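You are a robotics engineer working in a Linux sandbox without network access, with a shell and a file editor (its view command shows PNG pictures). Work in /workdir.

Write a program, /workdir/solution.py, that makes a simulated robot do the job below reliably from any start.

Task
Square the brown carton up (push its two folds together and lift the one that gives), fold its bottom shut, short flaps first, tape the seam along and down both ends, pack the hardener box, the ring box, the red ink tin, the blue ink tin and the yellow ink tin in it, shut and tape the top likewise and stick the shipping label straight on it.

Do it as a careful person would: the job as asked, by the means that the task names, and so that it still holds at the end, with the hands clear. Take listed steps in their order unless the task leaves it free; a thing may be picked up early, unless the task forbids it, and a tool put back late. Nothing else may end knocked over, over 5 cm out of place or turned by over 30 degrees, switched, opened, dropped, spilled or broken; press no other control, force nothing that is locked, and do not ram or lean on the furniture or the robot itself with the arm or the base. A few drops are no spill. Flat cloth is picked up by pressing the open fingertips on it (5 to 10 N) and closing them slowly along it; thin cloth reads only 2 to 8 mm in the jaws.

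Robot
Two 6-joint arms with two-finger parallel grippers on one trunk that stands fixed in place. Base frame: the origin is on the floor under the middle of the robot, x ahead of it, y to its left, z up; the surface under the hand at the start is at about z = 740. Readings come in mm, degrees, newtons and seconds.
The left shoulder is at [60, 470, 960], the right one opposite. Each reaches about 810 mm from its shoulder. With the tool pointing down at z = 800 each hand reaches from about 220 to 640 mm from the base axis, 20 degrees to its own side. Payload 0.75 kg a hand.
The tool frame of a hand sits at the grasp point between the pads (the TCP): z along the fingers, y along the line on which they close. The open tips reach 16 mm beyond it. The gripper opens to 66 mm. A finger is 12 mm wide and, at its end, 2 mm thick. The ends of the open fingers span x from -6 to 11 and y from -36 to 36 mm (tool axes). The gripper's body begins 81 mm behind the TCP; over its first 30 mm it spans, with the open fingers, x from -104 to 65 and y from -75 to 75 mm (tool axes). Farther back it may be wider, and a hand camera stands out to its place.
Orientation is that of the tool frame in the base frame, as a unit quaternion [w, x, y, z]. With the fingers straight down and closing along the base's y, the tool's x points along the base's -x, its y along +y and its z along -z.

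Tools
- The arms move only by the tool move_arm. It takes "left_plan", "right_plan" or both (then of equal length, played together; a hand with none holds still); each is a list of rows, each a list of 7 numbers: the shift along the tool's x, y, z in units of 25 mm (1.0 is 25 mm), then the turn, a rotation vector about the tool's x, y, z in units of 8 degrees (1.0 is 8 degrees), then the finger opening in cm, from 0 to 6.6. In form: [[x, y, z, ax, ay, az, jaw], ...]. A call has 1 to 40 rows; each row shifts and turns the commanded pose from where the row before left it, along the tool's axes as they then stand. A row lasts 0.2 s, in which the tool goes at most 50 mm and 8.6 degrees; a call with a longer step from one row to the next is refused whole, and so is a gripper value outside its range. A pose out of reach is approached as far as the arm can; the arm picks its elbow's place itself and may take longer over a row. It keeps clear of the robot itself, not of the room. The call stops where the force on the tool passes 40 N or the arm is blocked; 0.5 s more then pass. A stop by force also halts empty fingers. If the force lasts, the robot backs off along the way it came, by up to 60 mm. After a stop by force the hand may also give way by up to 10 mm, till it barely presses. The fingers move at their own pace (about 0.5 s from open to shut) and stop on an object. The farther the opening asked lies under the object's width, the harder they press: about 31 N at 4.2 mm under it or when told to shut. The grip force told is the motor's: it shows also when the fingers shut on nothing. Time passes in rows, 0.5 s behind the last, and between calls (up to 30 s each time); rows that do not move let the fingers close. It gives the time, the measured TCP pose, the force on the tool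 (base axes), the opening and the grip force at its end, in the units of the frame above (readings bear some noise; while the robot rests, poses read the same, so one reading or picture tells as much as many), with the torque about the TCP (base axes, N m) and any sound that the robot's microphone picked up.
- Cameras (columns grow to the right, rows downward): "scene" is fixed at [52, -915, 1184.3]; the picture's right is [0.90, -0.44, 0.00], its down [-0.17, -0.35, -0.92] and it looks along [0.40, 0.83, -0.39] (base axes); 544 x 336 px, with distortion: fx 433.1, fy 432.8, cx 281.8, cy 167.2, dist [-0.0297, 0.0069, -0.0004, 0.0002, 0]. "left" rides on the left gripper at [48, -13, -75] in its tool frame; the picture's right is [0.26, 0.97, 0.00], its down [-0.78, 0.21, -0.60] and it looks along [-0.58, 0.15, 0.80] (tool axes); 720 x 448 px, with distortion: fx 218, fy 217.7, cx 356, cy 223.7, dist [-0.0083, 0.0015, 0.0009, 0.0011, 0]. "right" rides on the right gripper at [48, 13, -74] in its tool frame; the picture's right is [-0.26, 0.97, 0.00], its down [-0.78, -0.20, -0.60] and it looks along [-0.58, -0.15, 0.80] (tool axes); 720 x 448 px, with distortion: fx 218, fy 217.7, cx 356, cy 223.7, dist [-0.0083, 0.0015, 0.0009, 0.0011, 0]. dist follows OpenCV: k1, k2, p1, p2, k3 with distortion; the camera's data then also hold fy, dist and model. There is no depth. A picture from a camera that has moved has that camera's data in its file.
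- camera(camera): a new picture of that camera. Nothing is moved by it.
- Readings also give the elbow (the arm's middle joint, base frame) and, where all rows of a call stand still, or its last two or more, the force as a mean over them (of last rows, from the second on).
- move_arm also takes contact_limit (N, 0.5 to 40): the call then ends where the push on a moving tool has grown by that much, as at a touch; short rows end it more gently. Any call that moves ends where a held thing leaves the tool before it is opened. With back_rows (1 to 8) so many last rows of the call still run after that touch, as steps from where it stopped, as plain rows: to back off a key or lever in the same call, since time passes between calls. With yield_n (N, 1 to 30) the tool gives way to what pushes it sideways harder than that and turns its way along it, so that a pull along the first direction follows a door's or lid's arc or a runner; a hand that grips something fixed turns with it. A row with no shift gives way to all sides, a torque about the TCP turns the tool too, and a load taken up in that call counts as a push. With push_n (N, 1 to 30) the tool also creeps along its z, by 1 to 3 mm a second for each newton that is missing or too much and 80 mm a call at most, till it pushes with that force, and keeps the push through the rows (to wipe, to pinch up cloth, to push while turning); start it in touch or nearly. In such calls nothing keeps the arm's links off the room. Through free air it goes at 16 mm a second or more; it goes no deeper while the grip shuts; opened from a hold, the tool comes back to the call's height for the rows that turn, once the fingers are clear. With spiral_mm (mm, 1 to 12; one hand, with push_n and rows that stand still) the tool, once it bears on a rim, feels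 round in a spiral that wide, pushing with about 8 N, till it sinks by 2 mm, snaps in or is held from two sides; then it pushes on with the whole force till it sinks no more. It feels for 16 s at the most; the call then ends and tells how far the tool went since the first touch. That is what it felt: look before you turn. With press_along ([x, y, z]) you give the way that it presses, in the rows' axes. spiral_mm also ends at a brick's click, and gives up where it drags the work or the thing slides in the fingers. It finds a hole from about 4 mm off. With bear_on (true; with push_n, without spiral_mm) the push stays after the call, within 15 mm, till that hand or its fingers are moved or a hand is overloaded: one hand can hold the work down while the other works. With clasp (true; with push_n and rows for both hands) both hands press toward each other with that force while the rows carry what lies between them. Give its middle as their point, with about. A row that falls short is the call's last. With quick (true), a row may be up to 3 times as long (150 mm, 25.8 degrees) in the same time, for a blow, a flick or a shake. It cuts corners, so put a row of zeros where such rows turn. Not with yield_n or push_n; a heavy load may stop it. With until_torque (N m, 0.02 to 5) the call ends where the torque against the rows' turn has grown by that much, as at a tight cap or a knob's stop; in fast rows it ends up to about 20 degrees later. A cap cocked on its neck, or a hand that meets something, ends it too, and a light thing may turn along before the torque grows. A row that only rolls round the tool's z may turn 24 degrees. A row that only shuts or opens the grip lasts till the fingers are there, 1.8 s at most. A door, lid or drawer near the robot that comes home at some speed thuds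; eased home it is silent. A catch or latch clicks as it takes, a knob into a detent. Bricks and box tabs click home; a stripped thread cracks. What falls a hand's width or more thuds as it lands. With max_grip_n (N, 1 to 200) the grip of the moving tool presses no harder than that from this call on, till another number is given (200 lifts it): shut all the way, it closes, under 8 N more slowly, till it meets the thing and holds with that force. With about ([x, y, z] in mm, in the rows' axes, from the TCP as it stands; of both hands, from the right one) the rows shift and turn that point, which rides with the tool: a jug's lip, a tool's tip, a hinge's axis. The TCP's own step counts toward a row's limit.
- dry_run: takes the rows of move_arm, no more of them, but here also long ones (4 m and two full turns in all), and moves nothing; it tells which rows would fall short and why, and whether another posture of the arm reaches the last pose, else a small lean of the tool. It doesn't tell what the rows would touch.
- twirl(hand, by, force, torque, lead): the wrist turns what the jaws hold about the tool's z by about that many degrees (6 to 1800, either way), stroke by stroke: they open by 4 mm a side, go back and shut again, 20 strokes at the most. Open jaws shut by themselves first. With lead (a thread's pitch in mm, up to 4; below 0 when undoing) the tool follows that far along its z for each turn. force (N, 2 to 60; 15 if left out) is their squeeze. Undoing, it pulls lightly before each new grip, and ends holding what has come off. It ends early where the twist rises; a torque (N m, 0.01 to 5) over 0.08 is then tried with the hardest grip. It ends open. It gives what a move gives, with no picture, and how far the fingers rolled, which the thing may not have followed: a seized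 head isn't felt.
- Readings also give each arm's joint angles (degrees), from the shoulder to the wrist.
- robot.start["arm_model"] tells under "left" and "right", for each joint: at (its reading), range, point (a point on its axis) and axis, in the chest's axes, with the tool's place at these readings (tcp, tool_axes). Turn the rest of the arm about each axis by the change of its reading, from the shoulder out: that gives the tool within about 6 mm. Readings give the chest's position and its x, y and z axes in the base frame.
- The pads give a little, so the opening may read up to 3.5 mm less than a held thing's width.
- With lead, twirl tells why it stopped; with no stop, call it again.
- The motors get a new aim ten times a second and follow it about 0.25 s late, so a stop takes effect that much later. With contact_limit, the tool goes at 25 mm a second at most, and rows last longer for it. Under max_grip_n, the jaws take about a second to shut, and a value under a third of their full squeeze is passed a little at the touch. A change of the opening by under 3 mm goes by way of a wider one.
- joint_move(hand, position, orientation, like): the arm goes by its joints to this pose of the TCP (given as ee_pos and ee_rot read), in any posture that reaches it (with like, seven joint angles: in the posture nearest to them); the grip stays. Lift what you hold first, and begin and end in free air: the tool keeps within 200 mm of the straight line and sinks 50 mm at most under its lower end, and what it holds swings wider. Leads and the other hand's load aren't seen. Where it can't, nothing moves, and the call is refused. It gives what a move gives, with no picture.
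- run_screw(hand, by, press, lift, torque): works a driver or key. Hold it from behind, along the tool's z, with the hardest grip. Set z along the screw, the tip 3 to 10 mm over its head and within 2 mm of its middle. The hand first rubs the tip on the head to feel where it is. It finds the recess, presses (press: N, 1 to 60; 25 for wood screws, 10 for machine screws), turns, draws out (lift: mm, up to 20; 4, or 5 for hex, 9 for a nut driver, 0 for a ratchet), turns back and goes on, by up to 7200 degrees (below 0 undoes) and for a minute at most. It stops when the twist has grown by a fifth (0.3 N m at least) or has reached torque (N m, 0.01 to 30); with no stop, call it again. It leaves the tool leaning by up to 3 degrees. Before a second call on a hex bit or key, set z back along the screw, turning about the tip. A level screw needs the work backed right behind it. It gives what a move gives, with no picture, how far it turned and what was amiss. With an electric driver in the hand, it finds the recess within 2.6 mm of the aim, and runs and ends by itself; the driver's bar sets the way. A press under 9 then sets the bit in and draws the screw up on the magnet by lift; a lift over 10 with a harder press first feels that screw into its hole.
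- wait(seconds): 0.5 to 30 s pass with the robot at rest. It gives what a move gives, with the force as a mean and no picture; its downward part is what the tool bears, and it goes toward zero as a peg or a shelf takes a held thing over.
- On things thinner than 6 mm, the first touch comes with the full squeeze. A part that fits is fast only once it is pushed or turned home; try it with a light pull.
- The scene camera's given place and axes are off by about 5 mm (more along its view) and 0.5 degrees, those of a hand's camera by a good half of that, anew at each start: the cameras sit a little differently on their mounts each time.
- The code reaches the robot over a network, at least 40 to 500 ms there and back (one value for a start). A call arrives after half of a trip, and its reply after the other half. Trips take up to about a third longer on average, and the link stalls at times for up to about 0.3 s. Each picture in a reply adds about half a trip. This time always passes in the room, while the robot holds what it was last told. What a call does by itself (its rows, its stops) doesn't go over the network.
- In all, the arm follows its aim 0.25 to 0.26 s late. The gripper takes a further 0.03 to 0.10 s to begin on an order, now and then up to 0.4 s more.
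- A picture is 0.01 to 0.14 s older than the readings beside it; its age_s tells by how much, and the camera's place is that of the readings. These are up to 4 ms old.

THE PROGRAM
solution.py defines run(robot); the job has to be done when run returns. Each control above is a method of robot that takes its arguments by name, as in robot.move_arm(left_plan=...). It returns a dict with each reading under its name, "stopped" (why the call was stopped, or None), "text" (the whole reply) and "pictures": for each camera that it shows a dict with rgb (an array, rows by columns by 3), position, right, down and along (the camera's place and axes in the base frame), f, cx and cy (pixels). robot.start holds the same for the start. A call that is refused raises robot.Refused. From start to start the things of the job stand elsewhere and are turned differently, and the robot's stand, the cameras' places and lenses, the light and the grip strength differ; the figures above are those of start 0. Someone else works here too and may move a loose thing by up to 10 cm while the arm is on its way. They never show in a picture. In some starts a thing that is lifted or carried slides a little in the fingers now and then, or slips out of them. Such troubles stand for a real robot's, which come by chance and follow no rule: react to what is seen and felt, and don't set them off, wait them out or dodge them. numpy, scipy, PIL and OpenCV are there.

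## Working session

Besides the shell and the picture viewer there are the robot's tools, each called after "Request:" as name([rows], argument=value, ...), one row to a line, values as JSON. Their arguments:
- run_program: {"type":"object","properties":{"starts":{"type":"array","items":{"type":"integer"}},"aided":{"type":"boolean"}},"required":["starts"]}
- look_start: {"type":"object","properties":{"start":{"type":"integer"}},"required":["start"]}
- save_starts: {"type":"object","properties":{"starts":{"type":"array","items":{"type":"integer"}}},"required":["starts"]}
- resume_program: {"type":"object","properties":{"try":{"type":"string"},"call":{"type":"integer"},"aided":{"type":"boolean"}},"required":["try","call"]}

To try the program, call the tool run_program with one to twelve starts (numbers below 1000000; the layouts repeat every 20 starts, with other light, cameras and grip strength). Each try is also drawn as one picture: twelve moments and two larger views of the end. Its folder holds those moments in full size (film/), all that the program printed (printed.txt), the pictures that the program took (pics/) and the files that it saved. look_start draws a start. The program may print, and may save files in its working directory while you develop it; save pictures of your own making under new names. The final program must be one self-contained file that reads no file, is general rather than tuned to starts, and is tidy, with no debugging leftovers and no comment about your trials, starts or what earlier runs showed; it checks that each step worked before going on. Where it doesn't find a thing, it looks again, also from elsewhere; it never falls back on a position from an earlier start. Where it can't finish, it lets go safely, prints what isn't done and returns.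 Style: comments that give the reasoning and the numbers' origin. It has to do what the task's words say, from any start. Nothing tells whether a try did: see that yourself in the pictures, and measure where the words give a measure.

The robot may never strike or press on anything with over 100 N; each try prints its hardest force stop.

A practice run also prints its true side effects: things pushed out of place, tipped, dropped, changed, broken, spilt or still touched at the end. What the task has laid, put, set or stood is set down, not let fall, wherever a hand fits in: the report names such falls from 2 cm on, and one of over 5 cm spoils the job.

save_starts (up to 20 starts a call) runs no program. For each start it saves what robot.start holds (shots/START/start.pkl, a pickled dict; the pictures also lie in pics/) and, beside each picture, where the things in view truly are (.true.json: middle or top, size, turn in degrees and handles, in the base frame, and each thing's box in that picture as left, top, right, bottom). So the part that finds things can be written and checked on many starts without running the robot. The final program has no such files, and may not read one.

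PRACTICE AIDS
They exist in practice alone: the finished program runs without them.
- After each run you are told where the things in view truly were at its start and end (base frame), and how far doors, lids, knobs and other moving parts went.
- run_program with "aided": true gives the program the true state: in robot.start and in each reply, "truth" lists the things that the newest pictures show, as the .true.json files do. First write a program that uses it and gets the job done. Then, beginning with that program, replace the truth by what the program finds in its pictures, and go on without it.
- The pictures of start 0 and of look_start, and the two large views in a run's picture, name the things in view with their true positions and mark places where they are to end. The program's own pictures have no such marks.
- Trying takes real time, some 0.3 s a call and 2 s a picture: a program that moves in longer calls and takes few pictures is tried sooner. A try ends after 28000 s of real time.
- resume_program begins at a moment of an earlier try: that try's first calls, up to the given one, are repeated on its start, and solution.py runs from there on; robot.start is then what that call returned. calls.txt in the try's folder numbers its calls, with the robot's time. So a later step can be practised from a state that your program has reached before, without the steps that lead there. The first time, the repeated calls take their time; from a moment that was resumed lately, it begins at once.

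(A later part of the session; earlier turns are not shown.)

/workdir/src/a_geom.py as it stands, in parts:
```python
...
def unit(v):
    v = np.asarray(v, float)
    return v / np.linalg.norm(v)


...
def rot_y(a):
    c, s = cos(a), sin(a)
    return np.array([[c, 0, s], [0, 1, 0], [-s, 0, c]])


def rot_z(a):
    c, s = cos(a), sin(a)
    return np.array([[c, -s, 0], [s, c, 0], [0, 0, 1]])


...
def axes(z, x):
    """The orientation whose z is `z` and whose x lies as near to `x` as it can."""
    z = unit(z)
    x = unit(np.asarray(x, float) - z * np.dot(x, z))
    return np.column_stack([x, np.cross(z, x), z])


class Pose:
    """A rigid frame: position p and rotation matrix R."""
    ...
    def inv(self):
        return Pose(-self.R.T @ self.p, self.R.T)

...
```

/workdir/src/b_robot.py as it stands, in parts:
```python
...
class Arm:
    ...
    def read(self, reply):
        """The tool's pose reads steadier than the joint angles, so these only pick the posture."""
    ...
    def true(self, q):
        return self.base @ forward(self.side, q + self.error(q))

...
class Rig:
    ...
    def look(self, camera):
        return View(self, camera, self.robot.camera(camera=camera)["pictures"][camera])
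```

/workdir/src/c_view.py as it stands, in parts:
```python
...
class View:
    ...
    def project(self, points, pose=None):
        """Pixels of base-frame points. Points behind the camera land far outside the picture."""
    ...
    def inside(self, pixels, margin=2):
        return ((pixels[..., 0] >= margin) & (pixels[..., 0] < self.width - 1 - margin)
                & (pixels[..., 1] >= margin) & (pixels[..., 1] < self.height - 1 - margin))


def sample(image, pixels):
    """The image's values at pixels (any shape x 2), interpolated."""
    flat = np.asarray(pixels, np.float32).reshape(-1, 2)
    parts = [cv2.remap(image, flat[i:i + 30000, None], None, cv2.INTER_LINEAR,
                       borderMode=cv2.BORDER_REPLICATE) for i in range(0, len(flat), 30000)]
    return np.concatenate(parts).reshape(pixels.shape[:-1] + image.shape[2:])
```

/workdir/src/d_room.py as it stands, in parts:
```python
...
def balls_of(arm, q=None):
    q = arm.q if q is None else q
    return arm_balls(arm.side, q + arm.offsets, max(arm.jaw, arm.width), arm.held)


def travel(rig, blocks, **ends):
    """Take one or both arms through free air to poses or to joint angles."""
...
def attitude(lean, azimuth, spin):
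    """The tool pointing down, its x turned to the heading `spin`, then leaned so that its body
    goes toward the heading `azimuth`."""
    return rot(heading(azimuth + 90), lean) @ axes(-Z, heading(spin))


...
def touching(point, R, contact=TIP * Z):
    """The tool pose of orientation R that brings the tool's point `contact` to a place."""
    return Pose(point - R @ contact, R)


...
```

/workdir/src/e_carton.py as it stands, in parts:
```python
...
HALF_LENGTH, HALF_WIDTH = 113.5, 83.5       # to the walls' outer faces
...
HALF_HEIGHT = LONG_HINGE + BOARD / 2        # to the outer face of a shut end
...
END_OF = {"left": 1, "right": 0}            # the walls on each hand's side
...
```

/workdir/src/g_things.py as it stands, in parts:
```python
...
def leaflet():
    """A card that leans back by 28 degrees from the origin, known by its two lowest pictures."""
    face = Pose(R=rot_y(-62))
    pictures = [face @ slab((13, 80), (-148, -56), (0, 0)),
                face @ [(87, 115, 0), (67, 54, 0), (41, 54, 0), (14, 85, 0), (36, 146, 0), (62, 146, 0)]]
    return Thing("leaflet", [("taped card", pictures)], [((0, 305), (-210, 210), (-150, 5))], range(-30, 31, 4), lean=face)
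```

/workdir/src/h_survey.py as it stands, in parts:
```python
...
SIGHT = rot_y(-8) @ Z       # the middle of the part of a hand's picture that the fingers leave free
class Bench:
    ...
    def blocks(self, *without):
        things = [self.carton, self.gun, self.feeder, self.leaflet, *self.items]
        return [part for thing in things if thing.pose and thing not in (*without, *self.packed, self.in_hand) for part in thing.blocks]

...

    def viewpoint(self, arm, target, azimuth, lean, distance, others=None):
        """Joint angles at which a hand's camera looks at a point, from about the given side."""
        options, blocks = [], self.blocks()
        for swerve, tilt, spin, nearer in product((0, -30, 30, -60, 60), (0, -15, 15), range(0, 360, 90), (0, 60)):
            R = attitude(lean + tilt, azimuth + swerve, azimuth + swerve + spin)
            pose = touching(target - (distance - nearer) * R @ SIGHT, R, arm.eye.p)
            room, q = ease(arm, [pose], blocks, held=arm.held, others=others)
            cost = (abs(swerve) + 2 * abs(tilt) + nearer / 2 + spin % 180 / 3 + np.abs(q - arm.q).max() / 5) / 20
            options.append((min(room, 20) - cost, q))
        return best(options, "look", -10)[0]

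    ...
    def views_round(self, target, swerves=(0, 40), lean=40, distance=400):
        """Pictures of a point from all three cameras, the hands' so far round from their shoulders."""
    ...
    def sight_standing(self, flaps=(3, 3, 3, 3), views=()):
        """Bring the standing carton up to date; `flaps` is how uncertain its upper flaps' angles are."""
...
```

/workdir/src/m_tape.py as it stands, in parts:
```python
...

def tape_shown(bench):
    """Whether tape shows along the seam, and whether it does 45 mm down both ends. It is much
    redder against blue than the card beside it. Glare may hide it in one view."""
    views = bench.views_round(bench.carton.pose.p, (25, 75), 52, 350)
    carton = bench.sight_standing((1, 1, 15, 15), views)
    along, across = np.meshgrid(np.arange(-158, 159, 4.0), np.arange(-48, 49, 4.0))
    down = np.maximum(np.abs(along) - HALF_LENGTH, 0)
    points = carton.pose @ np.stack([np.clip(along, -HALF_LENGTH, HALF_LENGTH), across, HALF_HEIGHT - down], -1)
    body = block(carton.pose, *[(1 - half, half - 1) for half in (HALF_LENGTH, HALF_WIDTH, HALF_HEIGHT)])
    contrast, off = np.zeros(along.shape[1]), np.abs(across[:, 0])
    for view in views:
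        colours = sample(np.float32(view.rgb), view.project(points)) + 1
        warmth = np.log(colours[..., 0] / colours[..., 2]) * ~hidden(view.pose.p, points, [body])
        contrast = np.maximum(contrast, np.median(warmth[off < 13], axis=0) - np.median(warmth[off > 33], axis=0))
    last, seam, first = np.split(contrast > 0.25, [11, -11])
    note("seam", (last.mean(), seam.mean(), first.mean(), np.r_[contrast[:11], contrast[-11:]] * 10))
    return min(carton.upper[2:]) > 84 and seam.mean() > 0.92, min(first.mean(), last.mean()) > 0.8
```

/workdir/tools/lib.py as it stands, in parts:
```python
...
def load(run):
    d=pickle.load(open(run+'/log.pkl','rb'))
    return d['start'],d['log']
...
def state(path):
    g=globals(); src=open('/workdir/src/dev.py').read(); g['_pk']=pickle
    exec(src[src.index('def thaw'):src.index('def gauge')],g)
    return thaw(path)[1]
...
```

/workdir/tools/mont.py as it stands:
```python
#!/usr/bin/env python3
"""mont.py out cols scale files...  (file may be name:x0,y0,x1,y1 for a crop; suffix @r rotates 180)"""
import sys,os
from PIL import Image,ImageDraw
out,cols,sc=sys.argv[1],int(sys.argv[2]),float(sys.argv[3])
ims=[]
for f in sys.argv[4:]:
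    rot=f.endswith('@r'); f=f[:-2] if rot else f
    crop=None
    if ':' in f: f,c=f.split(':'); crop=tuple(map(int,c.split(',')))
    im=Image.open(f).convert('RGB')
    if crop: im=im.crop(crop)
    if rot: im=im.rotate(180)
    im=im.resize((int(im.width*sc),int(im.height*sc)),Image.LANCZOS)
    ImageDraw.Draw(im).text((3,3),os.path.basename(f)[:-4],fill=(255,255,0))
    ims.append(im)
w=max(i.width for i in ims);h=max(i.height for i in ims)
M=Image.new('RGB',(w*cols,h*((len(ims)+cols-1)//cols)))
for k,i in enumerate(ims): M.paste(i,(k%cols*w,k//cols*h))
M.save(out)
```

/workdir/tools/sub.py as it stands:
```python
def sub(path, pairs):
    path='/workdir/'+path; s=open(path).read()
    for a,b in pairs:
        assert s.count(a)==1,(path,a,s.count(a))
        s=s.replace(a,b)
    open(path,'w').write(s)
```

```bash
cd /workdir && cat runs/064_start23/printed.txt | tail; ls runs/064_start23 | grep -v '^c[0-9]'; tail -25 runs/064_start23/dev.txt | cut -c1-200; python3 - <<'EOF'
exec(open('/workdir/tools/lib.py').read())
st,L=load('runs/064_start23')
for e in L[-14:]:
    r=e['reply']; print(e['n'],e['call'],len(e['kw'].get('right_plan',[])),r.get('right_ee_pos'),r.get('right_width'),r.get('stopped'),r.get('heard'))
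    if r.get('stopped'): print(r['text'][:600])
print([t for t in L[-1]['reply'].get('truth',[]) if 'gun' in t['name']])
EOF
```

```text
Trouble: an arm was stopped on its way (stopped in row 18 (right hand): the held thing left the tool; the commanded pose is now the measured one).
Trouble: the right arm does not reach [ 498. -707.  844.] ([-21.  75.  11. -22. 127. -38.]).
Trouble: the right arm does not reach [ 498. -707.  844.] ([-21.  75.  11. -22. 127. -38.]).
NOT DONE taped2
calls.txt
ck_clear.pkl
ck_flared.pkl
ck_long.pkl
ck_long2.pkl
ck_packed.pkl
ck_short.pkl
ck_short2.pkl
ck_square.pkl
ck_stood.pkl
ck_survey.pkl
ck_taped.pkl
ck_upright.pkl
dev.txt
film
film.png
log.pkl
pics
printed.txt
solution.py
[689 1331s] [102.  70.  78.]: L err[-1.7  1.  -0.8] F[-1.  3. 12.] w66 R err[ 1.2 -2.3  3.3] F[ 6.  4. -2.] w22 | C[383. -61. 792.] y152.5 W 92?/92 B 90? 90? 90? 90? T 90 95 90 90
[692 1338s] heard rip, rip, rip
[692 1338s] [15. 64. 78.]: L err[-1.6  0.9 -0.9] F[-1.  2. 12.] w66 R err[ 3.7 -3.2 -1.9] F[4. 3. 4.] w22 | C[383. -61. 792.] y152.5 W 92?/92? B 90? 90? 90? 90? T 90? 95? 90? 90?
[693 1343s] heard rip
[694 1344s]  . work 2.08 [-0.2 -0.   0.5]
[695 1346s]  . work 3.50 [ 0.1 -0.9  1. ]
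[696 1346s]  . gun in hand 0.66 [-206.3   35.1   19.2] 50.62 [140.4  27.7 153.2] [ 2.2 -3.9  0.6]
[697 1353s] heard rip, rip, rip, rip
[697 1353s] [-108.   64.   66.]: L err[ 0.3  2.4 -2.2] F[-3.  7. 22.] w65 R err[ 5.4 -0.5 -3.5] F[ 1. -5.  3.] w22 | C[383. -61. 792.] y152.5 W 92?/92 B 90? 90? 90? 90? T 90 95 90 90
[698 1358s] [-134.   66.   37.]: L err[ 0.4  2.3 -2.2] F[-3.  6. 22.] w65 R err[ 0.2  1.9 -1. ] F[ 2. -7. -5.] w22 | C[383. -61. 792.] y152.5 W 92?/92 B 90? 90? 90? 90? T 90 95 90 90
[700 1358s]  . gun in hand 0.60 [-209.2   33.4   20.3] 52.01 [137.3  33.6 158.2] [ 0.1 -2.8  0.7]
[701 1361s] [-132.   46.   37.]: L err[ 0.4  2.2 -2.2] F[-4.  5. 21.] w65 R err[1.8 2.5 1.2] F[ 1. -3. -4.] w22 | C[383. -61. 792.] y152.5 W 92?/92 B 90? 90? 90? 90? T 90 95 90 90
[703 1364s] heard rip
[703 1364s] [-106.   46.   37.]: L err[ 0.5  1.8 -1.9] F[-2.  4. 20.] w65 R err[ 0.8  0.7 -5. ] F[-6.  9. -4.] w23 | C[383. -61. 792.] y152.5 W 92?/92 B 90? 90? 90? 90? T 90 95 90 90
[704 1368s] heard rip, snap, rip
[704 1368s] [-106.   -6.   37.]: L err[ 0.6  1.8 -1.9] F[-3.  6. 20.] w65 R err[1.8 0.9 0.3] F[-5.  3. -2.] w23 | C[383. -61. 792.] y152.5 W 92?/92? B 90? 90? 90? 90? T 90? 95? 90? 90?
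[705 1370s] [-128.   -6.   37.]: L err[ 0.5  1.8 -1.9] F[-4.  4. 20.] w65 R err[-0.4  1.   1.7] F[ 1. -6. -4.] w23 | C[383. -61. 792.] y152.5 W 92?/92? B 90? 90? 90? 90? T 90? 95? 90? 90?
[706 1376s] heard snap
[706 1376s] [-186.  119.   80.]: L err[ 0.6  1.7 -1.9] F[-2.  5. 21.] w65 R err[-3.3  0.4 -2.2] F[-1. -3. -7.] w22 | C[383. -61. 792.] y152.5 W 92?/92? B 90? 90? 90? 90? T 90? 95? 90? 90?
[709 1392s] stopped: stopped in row 18 (right hand): the held thing left the tool; the commanded pose is now the measured one
[709 1392s] heard thud
[709 1392s] TROUBLE line  done tape_end put_gun_back travel follow <run_path>.Trouble: an arm was stopped on its way (stopped in row 18 (right hand): the held thing left the tool; the commanded pose i
[711 1394s]  . look 18.92 [-15. -53. 141.   5.  63.  -9.]
[713 1400s] TROUBLE line  done tape_end take_gun travel follow move <run_path>.Trouble: the right arm does not reach [ 498. -707.  844.] ([-21.  75.  11. -22. 127. -38.])
[715 1404s] TROUBLE line  done tape_end take_gun travel follow move <run_path>.Trouble: the right arm does not reach [ 498. -707.  844.] ([-21.  75.  11. -22. 127. -38.])
704 move_arm 16 [178.6, 56.3, 941.1] 23.4 None rip, snap, rip
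705 move_arm 4 [157.0, 66.8, 942.4] 23.4 None None
706 move_arm 25 [224.6, 28.0, 1117.6] 22.4 None snap
707 move_arm 0 [224.5, 28.1, 1118.2] 22.4 None None
708 move_arm 40 [552.1, -740.5, 1358.1] 21.8 None None
709 move_arm 18 [506.5, -571.9, 887.5] 0.0 stopped in row 18 (right hand): the held thing left the tool; the commanded pose is now the measured one thud
time: 1391.7
left_ee_pos: [399.1, 3.6, 923.7]
left_ee_rot: [-0.235, -0.481, 0.828, -0.168]
left_wrist_force: [-1.1, 0.5, -0.6]
left_torque: [0.07, 0.01, 0.03]
left_width: 65.9
left_grip_force: 0.1
left_joint angles: [43.6, 39.6, 0.0, 62.5, 33.9, 69.3, 94.0]
left_elbow: [232.0, 306.9, 1153.0]
right_ee_pos: [506.5, -571.9, 887.5]
right_ee_rot: [-0.07, 0.936, 0.085, 0.336]
right_wrist_force: [-1.0, 0.8, -1.0]
right_torque: [0.06, 0.02, -0.01]
right_width: 0.0
right_grip_force: 21.5
right_joint angles: [-23.4, 13.3, 0.0, 118.1, 59.2, 29.1, 97.8]
right_elbow: [175.8, -519.9, 1238.1]
right joints al
710 move_arm 0 [507.0, -572.4, 888.1] 0.0 None None
711 move_arm 1 [510.7, -574.8, 891.6] 0.0 None None
712 move_arm 28 [248.9, -511.1, 1028.6] 0.0 None None
713 camera 0 None None None None
714 move_arm 0 [248.3, -511.2, 1028.1] 0.0 None None
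715 move_arm 1 [246.6, -515.0, 1028.9] 19.8 None None
716 move_arm 0 [246.5, -514.9, 1028.9] 19.8 None None
717 move_arm 1 [244.9, -517.5, 1030.7] 40.0 None None
[]
```

```bash
cd /workdir && ls runs/064_start23/film | head -20; python3 tools/mont.py tmp/m.png 2 1 runs/064_start23/c713_right.png $(ls runs/064_start23/c5[789]*_right.png | head -1) $(ls runs/064_start23/film/* | tail -2)
```

```text
00_0s.png
01_102s.png
02_225s.png
03_408s.png
04_543s.png
05_684s.png
06_879s.png
07_1043s.png
08_1131s.png
09_1217s.png
10_1301s.png
11_1407s.png
```

View /workdir/tmp/m.png

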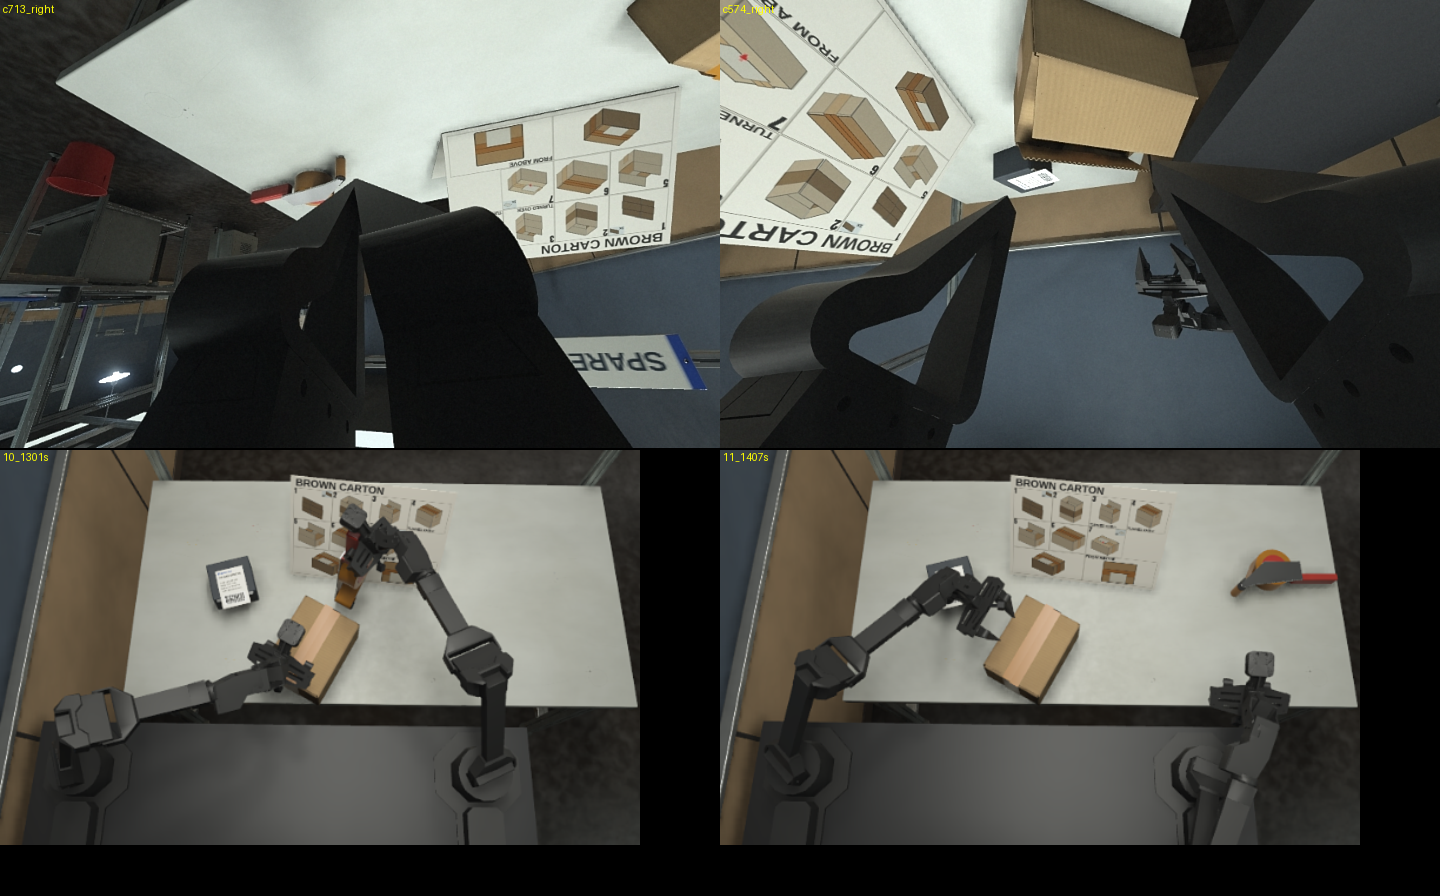

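```bash
cd /workdir && cat > tmp/e.py <<'EOF'
exec(open('tools/sub.py').read())
s=open('src/m_tape.py').read()
s=s[:s.index('def tape_shown')]+'''def tape_share(carton, view, face, stretch):
    """On how much of a stretch along a face's x the view shows tape: some colour differs from
    the card's to both sides by 12 %. None if the view does not show the face."""
    along, across = np.meshgrid(np.arange(*stretch, 4.0), np.arange(-40, 41, 4.0))
    points = carton.pose @ face @ np.stack([along, across, 0 * along], -1)
    pixels, off = view.project(points), np.abs(across[:, 0])
    facing = unit(view.pose.p - points.mean((0, 1))) @ (carton.pose @ face).R[:, 2]
    if facing < 0.3 or (view.inside(pixels) * sample(view.free, pixels)).mean() < 0.9:
        return None
    colours = np.log(sample(np.float32(view.rgb), pixels) + 2)
    contrast = np.abs(np.median(colours[off < 13], axis=0) - np.median(colours[off > 31], axis=0)).max(1)
    note("tape", (view.camera, facing, contrast[::1 + len(contrast) // 14] * 100))
    return np.mean(contrast > 0.12)


def tape_shown(bench):
    """Whether the long flaps stay shut with tape along their seam, and whether no end wall is seen
    without tape on its upper 45 mm. The seam is judged in the best view, since tape may glare."""
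    rig, views = bench.rig, bench.views_round(bench.carton.pose.p)
    carton, ends, others = bench.sight_standing((1, 1, 15, 15), views), {}, None
    seam = max(tape_share(carton, view, Pose(HALF_HEIGHT * Z), (-100, 101)) or 0 for view in views)
    if min(carton.upper[2:]) < 70 or seam < 0.85:
        return False, False
    for side, k in END_OF.items():
        # Only between the fingers can a camera look so nearly level with the tool pointing down.
        arm, wall = rig.arms[side], carton.wall(k)
        ends[side] = bench.viewpoint(arm, wall @ (25 * Z), wall.yaw, 55, 230, others, unit(-15 * Z - arm.eye.p))
        others = balls_of(arm, ends[side])
    travel(rig, bench.blocks(), **ends)
    tails = [tape_share(carton, rig.look(side), Pose(R=rot_z(180 * k)) @ Pose((HALF_LENGTH, 0, HALF_HEIGHT), rot_y(90)), (9, 46))
             for side, k in END_OF.items()]
    return True, all(share is None or share > 0.65 for share in tails)
'''
open('src/m_tape.py','w').write(s)
sub('src/h_survey.py',[
('''    def viewpoint(self, arm, target, azimuth, lean, distance, others=None):
        """Joint angles at which a hand's camera looks at a point, from about the given side."""''',
'''    def viewpoint(self, arm, target, azimuth, lean, distance, others=None, sight=None):
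        """Joint angles at which a hand's camera looks at a point, from about the given side."""'''),
('''            R = attitude(lean + tilt, azimuth + swerve, azimuth + swerve + spin)
            pose = touching(target - (distance - nearer) * R @ SIGHT, R, arm.eye.p)
''','''            R = attitude(lean + tilt, azimuth + swerve, azimuth + swerve + spin)
            R, way = (R, R @ SIGHT) if sight is None else (R @ axes(sight, X).T, R[:, 2])
            pose = touching(target - (distance - nearer) * way, R, arm.eye.p)
''')])
EOF
python3 tmp/e.py; cat > tmp/t.py <<'EOF'
exec(open('/workdir/tools/lib.py').read())
def note(w,v): global last; last=v
def tell(*a): pass
for d in sorted(glob.glob('/workdir/runs/06[34]*')):
    D=state(os.path.basename(d)+f'/ck_taped.pkl'); b=D['bench']; rig=b.rig; c=b.carton; others=None
    for side,k in END_OF.items():
        arm,wall=rig.arms[side],c.wall(k)
        q=b.viewpoint(arm,wall@(25*Z),wall.yaw,55,230,others,unit(-15*Z-arm.eye.p)); others=balls_of(arm,q)
        P=arm.true(q); e=wall.inv()@(P@arm.eye.p)-25*Z
        print(d[-11:],side,'%.1f'%last[0],q.round(),P.p.round(),P.R[:,2].round(2),e.round(),'facing %.2f'%unit(e)[0],b.leaflet.place)
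EOF
python3 tmp/t.py
```

```text
063_start20 left 19.4 [79. 10. 97. -5. 53. 52.] [169.  16. 963.] [ 0.2 -0.3 -0.9] [189.  -0. 124.] facing 0.84 [ 662.6 -294.4   -3.1]
063_start20 right 16.5 [ 17.  37.  57.  44.  77. 145.] [ 553. -170.  996.] [-0.1  0.7 -0.7] [143.   6. 171.] facing 0.64 [ 662.6 -294.4   -3.1]
064_start21 left 19.5 [81. 16. 89. -8. 57. 57.] [160. -20. 968.] [ 0.2 -0.3 -0.9] [189.   6. 129.] facing 0.82 [ 694.1 -254.3    7.2]
064_start21 right 16.6 [  1.  29. 109.  99.  87.  43.] [ 487. -266.  984.] [0.1 1.  0.1] [  98. -162.  131.] facing 0.42 [ 694.1 -254.3    7.2]
064_start22 left 19.5 [81. 10. 97. -6. 53. 54.] [158.  26. 967.] [ 0.1 -0.3 -0.9] [185. -10. 134.] facing 0.81 [ 662.7 -282.6    8.9]
064_start22 right 17.7 [ 13.  45.  52.  53.  86. 148.] [ 561. -183.  965.] [-0.1  0.8 -0.6] [178.   7. 128.] facing 0.81 [ 662.7 -282.6    8.9]
064_start23 left 19.5 [79.  9. 99. -6. 53. 50.] [171.  28. 966.] [ 0.1 -0.3 -0.9] [184.  -1. 131.] facing 0.82 [ 610.2 -193.9   -5.2]
064_start23 right 17.7 [ 12.  43.  54.  52.  83. 149.] [ 568. -188.  967.] [-0.1  0.8 -0.6] [180.   8. 130.] facing 0.81 [ 610.2 -193.9   -5.2]
064_start24 left 19.5 [81. 10. 98. -7. 52. 53.] [152.  14. 969.] [ 0.1 -0.3 -0.9] [185.   1. 134.] facing 0.81 [ 685.8 -221.3   -0.1]
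064_start24 right 17.7 [ 13.  44.  54.  53.  85. 148.] [ 562. -192.  967.] [-0.1  0.8 -0.6] [185.   3. 128.] facing 0.82 [ 685.8 -221.3   -0.1]
```

```bash
cd /workdir && cat src/j_square.py src/k_turn.py
```

```text
# ----------------------------------------------------------------------------------------------
# Squaring the carton up. Places are given in the flat carton's frame.
# ----------------------------------------------------------------------------------------------

# The way up: the end walls' angle, the push along the diagonal between the folds and the push
# down the right wall (N), and the leans of the left and of the right hand. The diagonal's lever
# grows with the angle, so its push falls off. The push down the wall, well over the joints'
# friction, keeps the fingertips in the crease. The left hand leans away from the rising wall.
RISE = np.array([(2, 22, 0, 19, 18), (7, 22, 0, 19, 18), (13, 17, 0, 20, 18), (20, 10, 3, 22, 18), (30, 7, 5, 24, 18),
                 (45, 4, 7, 28, 17), (60, 3, 9, 32, 15), (72, 2.5, 10, 36, 13), (80, 2, 10, 40, 10), (88, 1.5, 10, 48, 8)])
# The four creases spring back by 45 degrees, so they are bent that far past square.
FOLDED, OVERBENT = 2.0, 135.0


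def at_left_fold(flat, lean):
    """The toe stands on the table. At a lean of 19 degrees the heel is then as high as the crease."""
    return flat @ touching(vec(-110, 0, (TOE - HEEL)[0] * sin(lean)), attitude(lean, 180, 180), HEEL)


def at_right_fold(flat, angle):
    """The heel on the crease. In the flat carton the push has a lever of only 3.2 mm, and each
    millimetre that a fingertip is off its crease takes half a millimetre from that."""
    lean = np.interp(angle, RISE[:, 0], RISE[:, 4])
    return flat @ touching(vec(110 + 160 * cos(angle), 0, BOARD + 160 * sin(angle)), attitude(lean, 0, 0), HEEL)


def squaring_room(bench, flat):
    rig, blocks = bench.rig, bench.blocks(bench.carton)
    swept = [part for angle in (FOLDED, OVERBENT) for part in lying(*flat.p[:2], flat.yaw, angle).blocks]
    room = min(gap_of_blocks(swept, [STAND_BLOCK, *blocks]), bench.inset(flat.p) - 70, bench.inset(flat @ (160 * X)) - 70)
    if room < 0:
        return room
    return min(room, ease(rig.left, [at_left_fold(flat, lean) for lean in RISE[[0, -1], 3]], blocks)[0],
               ease(rig.right, [at_right_fold(flat, angle) for angle in (FOLDED, 80, OVERBENT)], blocks)[0])


def squaring_place(bench, now):
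    """Where both hands have room for the whole move, best square to the robot and close by."""
    options = []
    for flat in [now, *(on_table(*place) for place in product(range(300, 440, 20), range(-220, -50, 20), (-100, -90, -80)))]:
        way = np.hypot(np.linalg.norm(flat.p - now.p), flat.yaw - now.yaw)
        options.append((min(squaring_room(bench, flat), 22) - way / 25 + 4 * (flat is now), flat))
    return best(options, "square the carton up", -5)[0]


def drag_flat(bench, start, target, angle):
    """Slide the flat carton along with a hand on each half: fingertips grip better than the table.
    If it stands partly open, they press it flat again."""
    rig, blocks, height = bench.rig, bench.blocks(bench.carton), 160 * sin(angle - FOLDED)
    grips, above = {}, {}
    for arm, x, z in ((rig.left, -80, 8), (rig.right, 200, 12)):
        options = []
        for y, lean, spin in product((0, -40, 40), (5, 20, 33), (0, 180)):
            azimuth = homeward(arm, start @ vec(x, y, z)) - start.yaw
            grip = touching(vec(x, y, z), attitude(lean, azimuth, azimuth + spin))
            room, q = ease(arm, [(start @ grip).moved((70 + height) * Z), start @ grip, target @ grip], blocks)
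            options.append((min(room, 25) - lean / 10 - abs(y) / 20 - spin / 100, grip, q))
        grips[arm.side], above[arm.side] = best(options, "slide the carton along", -5)
    travel(rig, bench.blocks(), **above)
    if not bench.carton_stayed():
        return
    rig.move(step=12, **{side: [(start @ grip).moved(5 * Z), Press(start @ grip, -5 * Z)] for side, grip in grips.items()})
    rig.work(limit=4, within=13, **{side: [Press(start.toward(target, part) @ grip, -5 * Z) for part in (0.3, 0.65, 1)]
                                   for side, grip in grips.items()})
    rig.move(step=12, **{arm.side: [arm.pose, arm.pose.moved((60 + height) * Z)] for arm in rig.arms.values()})
    if isinstance(bench.carton, Thing):
        bench.carton.pose = target
    else:
        sight_lying(bench, target, angle)


def rising(flat, angle, diagonal, downward, lean):
    """Both hands' goals for a line of RISE."""
    push = -diagonal * unit((220 + 160 * cos(angle), 0, 160 * sin(angle))) - downward * vec(cos(angle), 0, sin(angle))
    return (Press(at_left_fold(flat, lean), flat.R @ vec(-push[0], 0, -2 - diagonal / 7)),
            Press(at_right_fold(flat, angle), flat.R @ push))


def raise_walls(rig, flat, angle, harder):
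    """From above the two folds: push them together, lift the right one and take it over."""
    along, left, right = flat.R[:, 0], rig.left, rig.right
    flat = flat.moved(-6 * along)           # the right hand shoves the carton against the left one
    stop, beside = Press(at_left_fold(flat, 19), -2 * Z), at_right_fold(flat, angle).moved(13 * along)
    rig.move(stop.moved(15 * Z), beside.moved(15 * Z), step=15)
    rig.settle(left, right)
    rig.move(stop, beside, step=5)
    rig.settle(right, within=0.7, tries=3)
    rig.move(right=Press(at_right_fold(flat, angle), -2 * along), step=4)
    goals = [rising(flat, max(there, angle), diagonal + harder * (there < 10), downward, lean)
             for there, diagonal, downward, lean, _ in RISE[RISE[:, 0] > angle - 4]]
    for stretch, step in ((goals[:2], 3), (goals[2:], 6)):
        if stretch:
            rig.move(*map(list, zip(*stretch)), step=step)
            tell("rise", "scene")
    stop = left.goal
    rig.move(left=stop.moved(6 * Z - 15 * along), step=4)
    rig.move(left=stop.moved(130 * Z - 170 * along))
    tell("alone", "scene")
    rig.move(right=[Press(at_right_fold(flat, over), -push * Z) for over, push in ((100, 10), (115, 7))], step=6)
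    tell("115", "scene")
    rig.move(right=Press(at_right_fold(flat, OVERBENT), -4 * Z), step=3)
    rig.stay(right, 20)                     # held there, the creases set a little more
    tell("over", "scene")
    rig.move(right=[at_right_fold(flat, back).moved(up * Z) for back, up in ((120, 0), (105, 0), (95, 1), (88, 50))], step=8)


def as_it_lies(carton):
    """The frame under its front wall, and the angle of its end walls."""
    if isinstance(carton, Thing):
        return carton.pose, FOLDED
    return on_table(*carton.wall(3).p[:2], carton.pose.yaw), carton.shear + 90


def sight_lying(bench, flat, angle):
    bench.sight_carton(lambda numbers: lying(*numbers[:3], np.clip(numbers[3], FOLDED, 110)),
                       [[*flat.p[:2], flat.yaw, there] for there in (angle, 25)], [20, 25, 6, 25])


def square_up(bench):
    rig, failures = bench.rig, 0
    if isinstance(bench.carton, Carton):
        sight_lying(bench, *as_it_lies(bench.carton))
    for _ in range(12):
        flat, angle = as_it_lies(bench.carton)
        if angle > 74:                      # the short flaps, folded in between the walls, do the rest
            return
        place = squaring_place(bench, flat)
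        if place is not flat:
            drag_flat(bench, flat, place, angle)
            flat, angle = as_it_lies(bench.carton)
            if squaring_room(bench, flat) < 0:
                continue
        rig.left.jaw = rig.right.jaw = OPEN
        travel(rig, bench.blocks(), left=at_left_fold(flat, 22 + angle / 3).ahead(-90), right=at_right_fold(flat, angle).ahead(-80))
        if bench.carton_stayed():
            flat = as_it_lies(bench.carton)[0]
            bench.carton = lying(*flat.p[:2], flat.yaw, angle)
            raise_walls(rig, flat, angle, min(3 * failures, 6))
            sight_lying(bench, flat, 85)
            tell("squared")
            failures += 1
    raise Trouble("the carton does not stay square")


# ----------------------------------------------------------------------------------------------
# Turning the carton: it is too wide for the jaws, so both hands clasp it by opposite walls.
# ----------------------------------------------------------------------------------------------

CLASP = 8.0     # N; the empty carton weighs about 1
LIFT = 22.0     # the arms hang up to 10 mm low when stretched
# Of four fingertips only two might bear, and the carton would swing about them. Three all bear.
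CLASP_JAWS = {"left": 0.0, "right": OPEN}


def on_wall(carton, k, roll, lean):
    """The fingertips on the middle of a wall. They hold up to a lean of 35 degrees."""
    corner = HEEL if lean > 0 else TOE
    tool = touching((PAD - corner)[0] * Z, axes(-X * cos(lean) - Z * sin(lean), -Z), corner)
    return carton.wall(k) @ Pose(R=rot_x(roll)) @ tool


def tilt_of(carton, axis):
    """Its place, and by how much it is turned from upright about one of its own level axes."""
    yaw = wrap(atan2(*(carton.pose.R @ axis)[1::-1]) - atan2(*axis[1::-1]))
    return vec(*carton.pose.p[:2], yaw), rotvec(rot_z(-yaw) @ carton.pose.R) @ axis


def turning(carton, start, tilt, axis, place):
    """The carton at even stages of a turn about one of its axes that ends upright at a place.
    On the way it swerves from the robot's stand."""
    stages = []
    for part in np.linspace(0, 1, max(round(abs(tilt) / 15), 4) + 1):
        stage = carton.at(*(start + part * (place - start)), rot(axis, (1 - part) * tilt), LIFT)
        while 0 < part < 1 and gap_of_blocks(stage.blocks, [STAND_BLOCK]) < 20:
            stage.pose = stage.pose.moved(4 * X)
        stages.append(stage)
    return stages


def clasp_options(bench, arm, k, stages, rolls, leans):
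    """Room, roll, first and last lean, and joint angles for one hand to take a wall through stages."""
    blocks, options = bench.blocks(bench.carton), []
    stages = stages[::len(stages) // 6 + 1]
    for roll, (first, last) in product(rolls, leans):
        poses = [on_wall(stage, k, roll, lean) for stage, lean in zip(stages, np.linspace(first, last, len(stages)))]
        before, after = (poses[i].moved(25 * stages[i].wall(k).R[:, 0] - LIFT * Z) for i in (0, -1))
        room, q = ease(arm, [before, *poses, after], blocks, CLASP_JAWS[arm.side])
        options.append((min(room, 20) - abs(roll) / 30 - (abs(first) + abs(last)) / 20, roll, first, last, q))
    return options


def turn_plan(bench, stages, walls, rolls, leans):
    """The room for a turn, the stages, and each hand's wall and way to clasp it."""
    gap = gap_of_blocks([part for stage in [*stages[1:], stages[-1].at(*stages[-1].place)] for part in stage.blocks],
                        [STAND_BLOCK, *bench.blocks(bench.carton)])
    if gap < 0:
        return gap - 50, stages, None
    clasps = {side: (k, *roomiest(clasp_options(bench, bench.rig.arms[side], k, stages, rolls, leans)))
              for side, k in walls.items()}
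    return min(gap, *(clasp[1] for clasp in clasps.values())), stages, clasps


def sight_turned(bench, axis):
    """If the carton has slipped in the clasp, it lies tipped about the same axis."""
    carton = bench.carton

    def tipped(numbers):
        return carton.but(shear=numbers[4]).at(*numbers[:3], rot(axis, numbers[3]))

    try:
        bench.sight_standing()
    except Trouble:
        tilts = (90, 60) if axis is X else (90, -90, 180)
        bench.sight_carton(tipped, [[*carton.place, tilt, 0] for tilt in tilts], [30, 30, 8, 6, 5])


def turn_over(bench, axis, stages, clasps):
    """Gives whether the carton then stands upright."""
    rig, ways, outward, start = bench.rig, {}, {}, {}
    for side, (k, _, roll, first, last, q) in clasps.items():
        way = [Press(on_wall(stage, k, roll, lean), -CLASP * stage.wall(k).R[:, 0])
               for stage, lean in zip(stages, np.linspace(first, last, len(stages)))]
        ways[side] = [Press(way[0].moved(-LIFT * Z), way[0].force), *way, Press(way[-1].moved(-LIFT * Z), way[-1].force)]
        outward[side] = stages[-1].wall(k).R[:, 0]
        start[side] = q - rig.arms[side].error(q)
        rig.grip(rig.arms[side], CLASP_JAWS[side])
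    travel(rig, bench.blocks(), **start)
    if not bench.carton_stayed():
        return False
    rig.move(step=10, **{side: way[0].moved(-1.5 * way[0].force) for side, way in ways.items()})
    rig.settle(rig.left, rig.right)
    rig.move(step=5, **{side: [way[0].moved(0), way[0]] for side, way in ways.items()})
    tell("clasp")
    rig.move(step=15, turn=4, **{side: way[1:-1] for side, way in ways.items()})
    tell("over")
    rig.move(step=4, **{side: [way[-1], way[-1].moved(0), way[-1].moved(25 * outward[side])] for side, way in ways.items()})
    bench.carton = stages[-1].at(*stages[-1].place)
    note("place", (bench.carton.place,))
    sight_turned(bench, axis)
    return abs(tilt_of(bench.carton, axis)[1]) < 1


def move_carton(bench, place):
    """Carry the standing carton to a place."""
    for _ in range(3):
        stages = turning(bench.carton, bench.carton.place, 0, Y, place)
        plans = [turn_plan(bench, stages, walls, range(-60, 61, 15), [(20, 20), (33, 33)]) for walls in (FLANK_OF, END_OF)]
        if turn_over(bench, Y, *best(plans, "move the carton", -3)):
            return


def stand_on_end(bench):
    """Roll the squared carton on to its top flaps, so that its bottom is up."""
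    carton, options = bench.carton.but(shear=0.0), []
    next_place = taping_place(bench, carton)
    for place in product((320, 350, 380, 405), (-95, -75, -50), (-72, -62)):
        standing = carton.at(*place)
        room = min(footing(bench, standing), pinch_plan(bench, [standing, carton.at(*next_place)])[0])
        options.append((room - np.linalg.norm(place - vec(350, -70, -66)) / 15, place))
    for _ in range(4):
        plans = []
        for room, place in sorted(options, reverse=True)[:8]:
            plan = turn_plan(bench, turning(carton, *tilt_of(bench.carton, X), X, place), END_OF,
                             range(-75, 76, 15), [(lean, lean) for lean in (18, 25, 31)])
            plans.append((min(room, plan[0]) + room / 10, *plan[1:]))
        if turn_over(bench, X, *best(plans, "stand the carton on end", -3)):
            return
    raise Trouble("the carton could not be stood on end")
```

```bash
cd /workdir && cat src/n_pack.py src/o_label.py
```

```text
# ----------------------------------------------------------------------------------------------
# Packing
# ----------------------------------------------------------------------------------------------

FLARE = -56     # bent out so far, the long flaps let the hand's cameras in
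FLOOR = BOARD / 2 - SHORT_HINGE
# As they are creased, the top short flaps sweep both ends of the carton: they pass a tin within
# 50 mm of the middle and the ring box within 68. So the items go into the middle, the hardener box
# on two of the tins. In the order of Bench.items: x, y, height, the tilt that the edges of the
# bottom flaps give them, and how far off along y they come down, to keep off their neighbours.
SLOTS = [(37, -33, 0, -8, 0), (-25, -50, -1, 5, 8), (-24, 3, -1, 5, 12), (24, 48, -1, -6, 0), (-13, -12, 38, 5, 0)]


def slot_pose(slot, mirror):
    """In the carton's frame: the item's pose, and the way to where it comes down."""
    x, y, height, tilt, off = slot
    return Pose((mirror[0] * x, mirror[1] * y, FLOOR + height), rot_y(mirror[0] * tilt)), mirror[1] * off * Y


def over_rim(slot):
    """How far above its slot an item is clear of the flaps."""
    return LONG_HINGE + FLAP + 20 - FLOOR - slot[2]


def ways_in(bench, carton, item, slot, mirror, grasps=None):
    """Ways to lower an item into a slot: room, the grasp, the item's pose there, joint angles above."""
    arm, options, rim = bench.rig.left, [], carton.rim
    blocks, opening = [*bench.blocks(bench.carton, *bench.items), *rim], item.size[1] + RELEASE
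    contents = [block(carton.pose @ other.pose, *extents) for other in bench.packed for extents in other.body]
    hand, (place, sideways) = hand_balls("left", opening), slot_pose(slot, mirror)
    for grasp in grasps or [item_grasp(item, lean, 0) for lean in range(2, 39, 6)]:
        for turn in range(0, 360, 15) if item in bench.tins else (90, 270):
            pose = place @ Pose(R=rot_z(turn))
            way = [carton.pose @ pose.moved(off) @ grasp for off in (sideways + over_rim(slot) * Z, sideways + 7 * Z, 0)]
            balls = np.column_stack([way[-1] @ hand[:, :3], hand[:, 3]])
            if gap_to_blocks(balls, rim) > -5:
                room, q = ease(arm, way, blocks, opening)
                # A finger may graze a neighbour, which gives way.
                room = min(room, 14, gap_to_blocks(balls, contents) + 8)
                options.append((room - np.abs(q - arm.q).max() / 200, grasp, pose, q))
    return options


def packing_plan(bench, carton):
    """The room to pack, and which way round the slots are best laid."""
    return roomiest((min(roomiest(ways_in(bench, carton, item, slot, mirror))[0] for item, slot in zip(bench.items, SLOTS)), mirror)
                    for mirror in product((1, -1), repeat=2))


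def turn_upright(bench):
    """Turn the carton over on to its taped bottom, at a place where the left hand can pack it."""
    if not bench.carton.lower[0]:
        bench.carton = Carton(bench.carton.pose @ Pose(R=rot_y(180)), lower=(90,) * 4)
    carton, options, places = bench.carton, [], []
    next_place = taping_place(bench, carton)
    for place in product(range(300, 425, 20), range(-70, 40, 15), (-10, -20, -30)):
        flared = carton.but(upper=(0, 0, FLARE, FLARE)).at(*place)
        # Farther than 565 mm from its shoulder, the hand cannot lean as it must.
        too_far = max(np.linalg.norm(place[:2] - SHOULDER["left"][:2]) - 565, 0)
        room = min(footing(bench, flared) - 5, pinch_plan(bench, [flared, carton.at(*next_place)])[0], 10 - too_far / 4)
        options.append((room - np.linalg.norm(place - vec(340, -10, -20)) / 40, place))
    for room, place in sorted(options, reverse=True)[:6]:
        upright = carton.at(*place)
        places.append((min(room, long_flap_plan(bench, upright, FLARE)[0],
                           packing_plan(bench, upright.but(upper=(0, 0, -25, -25)))[0]), place))
    for _ in range(4):
        plans, (start, tilt) = [], tilt_of(bench.carton, Y)
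        for (room, place), tilt in product(places, (180, -180) if abs(tilt) > 170 else [tilt]):
            plan = turn_plan(bench, turning(carton, start, tilt, Y, place), FLANK_OF,
                             range(-60, 61, 15), [(-33, 33), (-20, 33), (-33, 20), (-10, 25), (20, 33)])
            plans.append((min(room, plan[0]) + (room + plan[0]) / 10, *plan[1:]))
        if turn_over(bench, Y, *best(plans, "turn the carton upright", -5)):
            return
    raise Trouble("the carton could not be turned upright")


def flare(bench):
    for _ in range(3):
        if max(bench.carton.upper[2:]) > -16:
            bend_long_flaps(bench, FLARE)


def pack_item(bench, item, slot, mirror):
    """False if it has to be taken up again. Once packed, its pose is kept in the carton's frame."""
    rig, arm = bench.rig, bench.rig.left
    options = ways_in(bench, bench.carton, item, slot, mirror)
    pick(bench, item, {round(lean_of(option[1])) for option in options if option[0] > roomiest(options)[0] - 3})
    for _ in range(4):
        grasp = bench.item_grasp
        room, *way = roomiest(ways_in(bench, bench.carton, item, slot, mirror, [grasp]))
        note("way in", (room, lean_of(grasp), way and way[1].yaw))
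        if room < -4:
            break
        _, pose, q = way
        travel(rig, bench.blocks(), left=q - arm.error(q))
        if lost(bench):
            return False
        views = [rig.look(camera) for camera in rig.mounts]
        sight_held(bench, views[0])
        slid = max(np.linalg.norm(bench.item_grasp.p - grasp.p), abs(lean_of(bench.item_grasp) - lean_of(grasp)))
        if bench.carton_stayed(views) and slid < 6:
            frame = bench.carton.pose
            if set_down(bench, frame @ pose, over_rim(slot), frame.R @ slot_pose(slot, mirror)[1]):
                item.pose = pose
                bench.packed.append(item)
                return True
    put_aside(bench)
    return False


def look_inside(bench):
    """From above, the left hand sees best where the carton and its contents are."""
    rig, middle = bench.rig, bench.carton.pose.p
    rig.left.jaw = OPEN
    above = bench.view_from(rig.left, middle, homeward(rig.left, middle), 8, 350)
    carton = bench.sight_standing((0.5, 0.5, 8, 8), [above, rig.look("right")])
    for item in bench.packed:
        blocks = [block(carton.pose @ other.pose, *extents) for other in bench.packed if other is not item for extents in other.body]
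        pose, agreement = item.fitted([above], carton.pose @ item.pose, [*blocks, *carton.rim], reaches=(9, 5, 3))
        note(item.name, (agreement, carton.pose.inv() @ pose.p))
        if agreement > 0.5:
            item.pose = carton.pose.inv() @ pose


def pack(bench):
    rig = bench.rig
    # The right hand watches the carton from where it is out of the left one's way.
    rig.right.jaw = OPEN
    travel(rig, bench.blocks(), right=bench.viewpoint(rig.right, bench.carton.pose.p, -100, 45, 450, balls_of(rig.left)))
    look_inside(bench)
    mirror, = best([packing_plan(bench, bench.carton)], "pack the carton", -4)
    for item, slot in zip(bench.items, SLOTS):
        if item in bench.packed:
            continue
        if not any(pack_item(bench, item, slot, mirror) for _ in range(4)):
            raise Trouble(f"the {item.name} could not be packed")
        look_inside(bench)
        ishow(item)


# ----------------------------------------------------------------------------------------------
# The label. Its frame sits in its middle, x pointing away from the end by which it is held.
# ----------------------------------------------------------------------------------------------

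LABEL = slab((-57, 57), (-38, 38), (0, 0))
NIP = vec(-44, 0, 0)                # where the fingertips take it
FREE = 101.0                        # its length beyond them
# Its slope at the fingertips as it is peeled, as its far end lands and as it is let go. The
# lower finger is a wedge of 24 degrees, which must stay off the carton.
PEELING, LANDING, LYING = 30.0, 12.0, 20.0


def label_on_feeder(feeder):
    return feeder.pose @ Pose(75 * Z, rot_z(90))


def label_spot(carton):
    """As the leaflet shows it: lengthwise, between the seam and a long edge."""
    return carton.pose @ Pose((0, 41, HALF_HEIGHT))


def nip_at(label, slope, shift=0.0):
    """A frame on the label between the fingertips."""
    return label @ Pose(NIP + shift, rot_y(slope))


def hanging(droop=20.5):
    """Points along the held label from the nip on. Its weight bends it like a beam."""
    slopes = droop * (1 - (1 - np.arange(0.1, 1, 0.2)) ** 3)
    steps = np.column_stack([cos(slopes), 0 * slopes, -sin(slopes)]) * FREE / 5
    return np.vstack([np.zeros(3), np.cumsum(steps, axis=0)])


def peeling(feeder):
    """The nip on its way to the label, on it, and once it is peeled off at a steady slope."""
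    label, drawn = label_on_feeder(feeder), 160 * vec(1 - cos(PEELING), 0, sin(PEELING))
    return [nip_at(label, PEELING, shift) for shift in (-45 * X, 0, drawn, drawn + 60 * Z)]


def laying(carton, lowest):
    """The nip high over the carton, just over it, as the label's far end lands, and on down."""
    spot, landed = label_spot(carton), FREE * X - rot_y(LANDING) @ hanging()[-1]
    return [nip_at(spot, PEELING, 110 * Z), nip_at(spot, LANDING, landed + 16 * Z), nip_at(spot, LANDING, landed),
            nip_at(spot, LANDING + 3, vec(5.5, 0, 32)), nip_at(spot, LYING, vec(lowest ** 2 / 200, 0, lowest))]


def label_plan(bench, carton):
    """The room to take the label to a carton, the tool in the nip's frame, how low it can go
    there, and the first joint angles. The hand may come in askew, as long as its pads lie flat."""
    options, blocks = [], [*bench.blocks(bench.carton, bench.feeder), bench.feeder.blocks[0]]
    for roll, swerve in product((1, -1), (0, -20, 20, -40, -60)):
        grip, lowest = touching(np.zeros(3), rot_z(swerve) @ axes(X, roll * Y), (HEEL + TOE) / 2), 14 + swerve ** 2 / 300
        poses = [nip @ grip for nip in [*peeling(bench.feeder), *laying(carton, lowest)]]
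        room, q = ease(bench.rig.left, poses, blocks, 0)
        room = min(room + 8, ease(bench.rig.left, poses[:2], carton.blocks, 26, near=q)[0])
        options.append((min(room, 15) - abs(swerve) / 8, grip, lowest, q))
    return roomiest(options)


def dab(spot, x, height, R):
    return spot @ touching(vec(x, 0, height), R, HEEL)


def sight_label(rig, grip):
    """The tool in the nip's frame as the other cameras show it, or None if the hand is empty."""
    views = [rig.look("right"), rig.look("scene")]

    def seen(numbers):
        return Pose((*numbers[:2], 0), rot_z(numbers[2])) @ grip

    def parts(numbers):
        line, nip = hanging(numbers[3]), rig.left.pose @ seen(numbers).inv()
        return [(views, "light", [nip @ [p + y * Y for p in line[k:k + 2] for y in (-38, 38)] for k in range(5)])]

    numbers, agreement = fit(parts, [0, 0, 0, 20.5], [3, 5, 4, 2], reaches=(15, 9, 5, 3))
    note("label in hand", (agreement, numbers[:3], numbers[3]))
    return seen(numbers) if agreement > 0.25 else None


def peel_label(bench, grip, q):
    """False if the feeder was no longer in its place."""
    rig, arm, feeder = bench.rig, bench.rig.left, bench.feeder
    rig.grip(arm, 26)
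    watch = bench.viewpoint(rig.right, label_on_feeder(feeder).p, -110, 50, 400, balls_of(arm, q))
    travel(rig, bench.blocks(), left=q - arm.error(q), right=watch)
    if not bench.stayed(feeder, [rig.look(camera) for camera in rig.mounts]):
        return False
    _, on, off, up = (nip @ grip for nip in peeling(feeder))
    rig.settle(arm)
    rig.move(left=on, step=8)
    rig.settle(arm, within=1)
    rig.grip(arm, 0, max_grip_n=15)
    rig.stay(arm, 3)
    rig.move(left=off, step=4)
    rig.move(left=up, step=15)
    return True


def lay_label(bench, grip, lowest):
    """The left hand lands the label's far end, the right one pins it and presses it on from there.
    False if the left hand turns out to be empty."""
    rig, left, right = bench.rig, bench.rig.left, bench.rig.right
    rig.grip(right, 44)
    rig.move(left=laying(bench.carton, lowest)[0] @ grip, step=15)
    left.held = np.column_stack([grip.inv() @ hanging()[[2, 4]], (40, 40)])
    bench.carton_stayed()
    spot, nips, options = label_spot(bench.carton), laying(bench.carton, lowest), []
    others = np.vstack([arm_balls("left", inverse("left", nip @ grip, left.q), 0) for nip in nips[::4]])
    for lean, spin in product((5, 15, 25), (180, 200, 220, 0)):
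        R = attitude(lean, spin, spin)
        room, q = ease(right, [dab(spot, 70, 130, R), dab(spot, 52, 0, R)], bench.blocks(bench.carton), 44, others=others)
        options.append((min(room, 15) - lean / 10 - spin % 180 / 10, R, q))
    R, q = best(options, "press the label on", -6)
    travel(rig, bench.blocks(), left=left.joints_for(nips[0] @ grip, left.q), right=q - right.error(q))
    rig.move(left=nips[1] @ grip, step=10)
    left.held, grip = None, sight_label(rig, grip)
    if grip is None:
        return False
    rig.move(left=nips[1] @ grip, step=4)
    rig.settle(left, within=1)
    rig.move(left=[nip @ grip for nip in nips[2:]], step=3)
    rig.move(right=dab(spot, 40, 15, R), step=15)
    rig.settle(right)
    rig.move(right=[dab(spot, 40, 2, R), Press(dab(spot, 40, 0, R), -6 * Z)], step=4)
    # The lower finger is drawn backward off the glue.
    left.jaw, let_go, back = 10, left.goal.moved(4 * Z), -spot.R[:, 0]
    rig.move(left=[let_go] * 3)
    rig.move(left=let_go.moved(30 * back), step=3)
    rig.move(left=let_go.moved(70 * back + 130 * Y + 80 * Z), step=20)
    rig.move(right=[goal for x in np.linspace(50, -50, 9) for goal in
                    (dab(spot, x + 6, 14, R), dab(spot, x, 6, R), *[Press(dab(spot, x, 0, R), -6 * Z)] * 2, dab(spot, x, 3, R))], step=8)
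    rig.move(right=dab(spot, -20, 130, R), step=20)
    return True


def stick_label(bench):
    rig = bench.rig
    for _ in range(4):
        if label_plan(bench, bench.carton)[0] < -3:
            move_carton(bench, taping_place(bench, bench.carton))
        grip, lowest, q = best([label_plan(bench, bench.carton)], "take the label", -8)
        if peel_label(bench, grip, q) and lay_label(bench, grip, lowest):
            break
    else:
        raise Trouble("the label could not be peeled off")
    spot = label_spot(bench.carton)
    pose, agreement = Thing("label", [("light", [LABEL])], [], (0, 180)).fitted(bench.views_round(spot.p, lean=30), spot)
    note("label", (agreement, (spot.inv() @ pose).p, (spot.inv() @ pose).yaw))
    if agreement < 0.4 or abs((spot.inv() @ pose).yaw) > 5:
        raise Trouble("the label does not lie straight on the carton")
```

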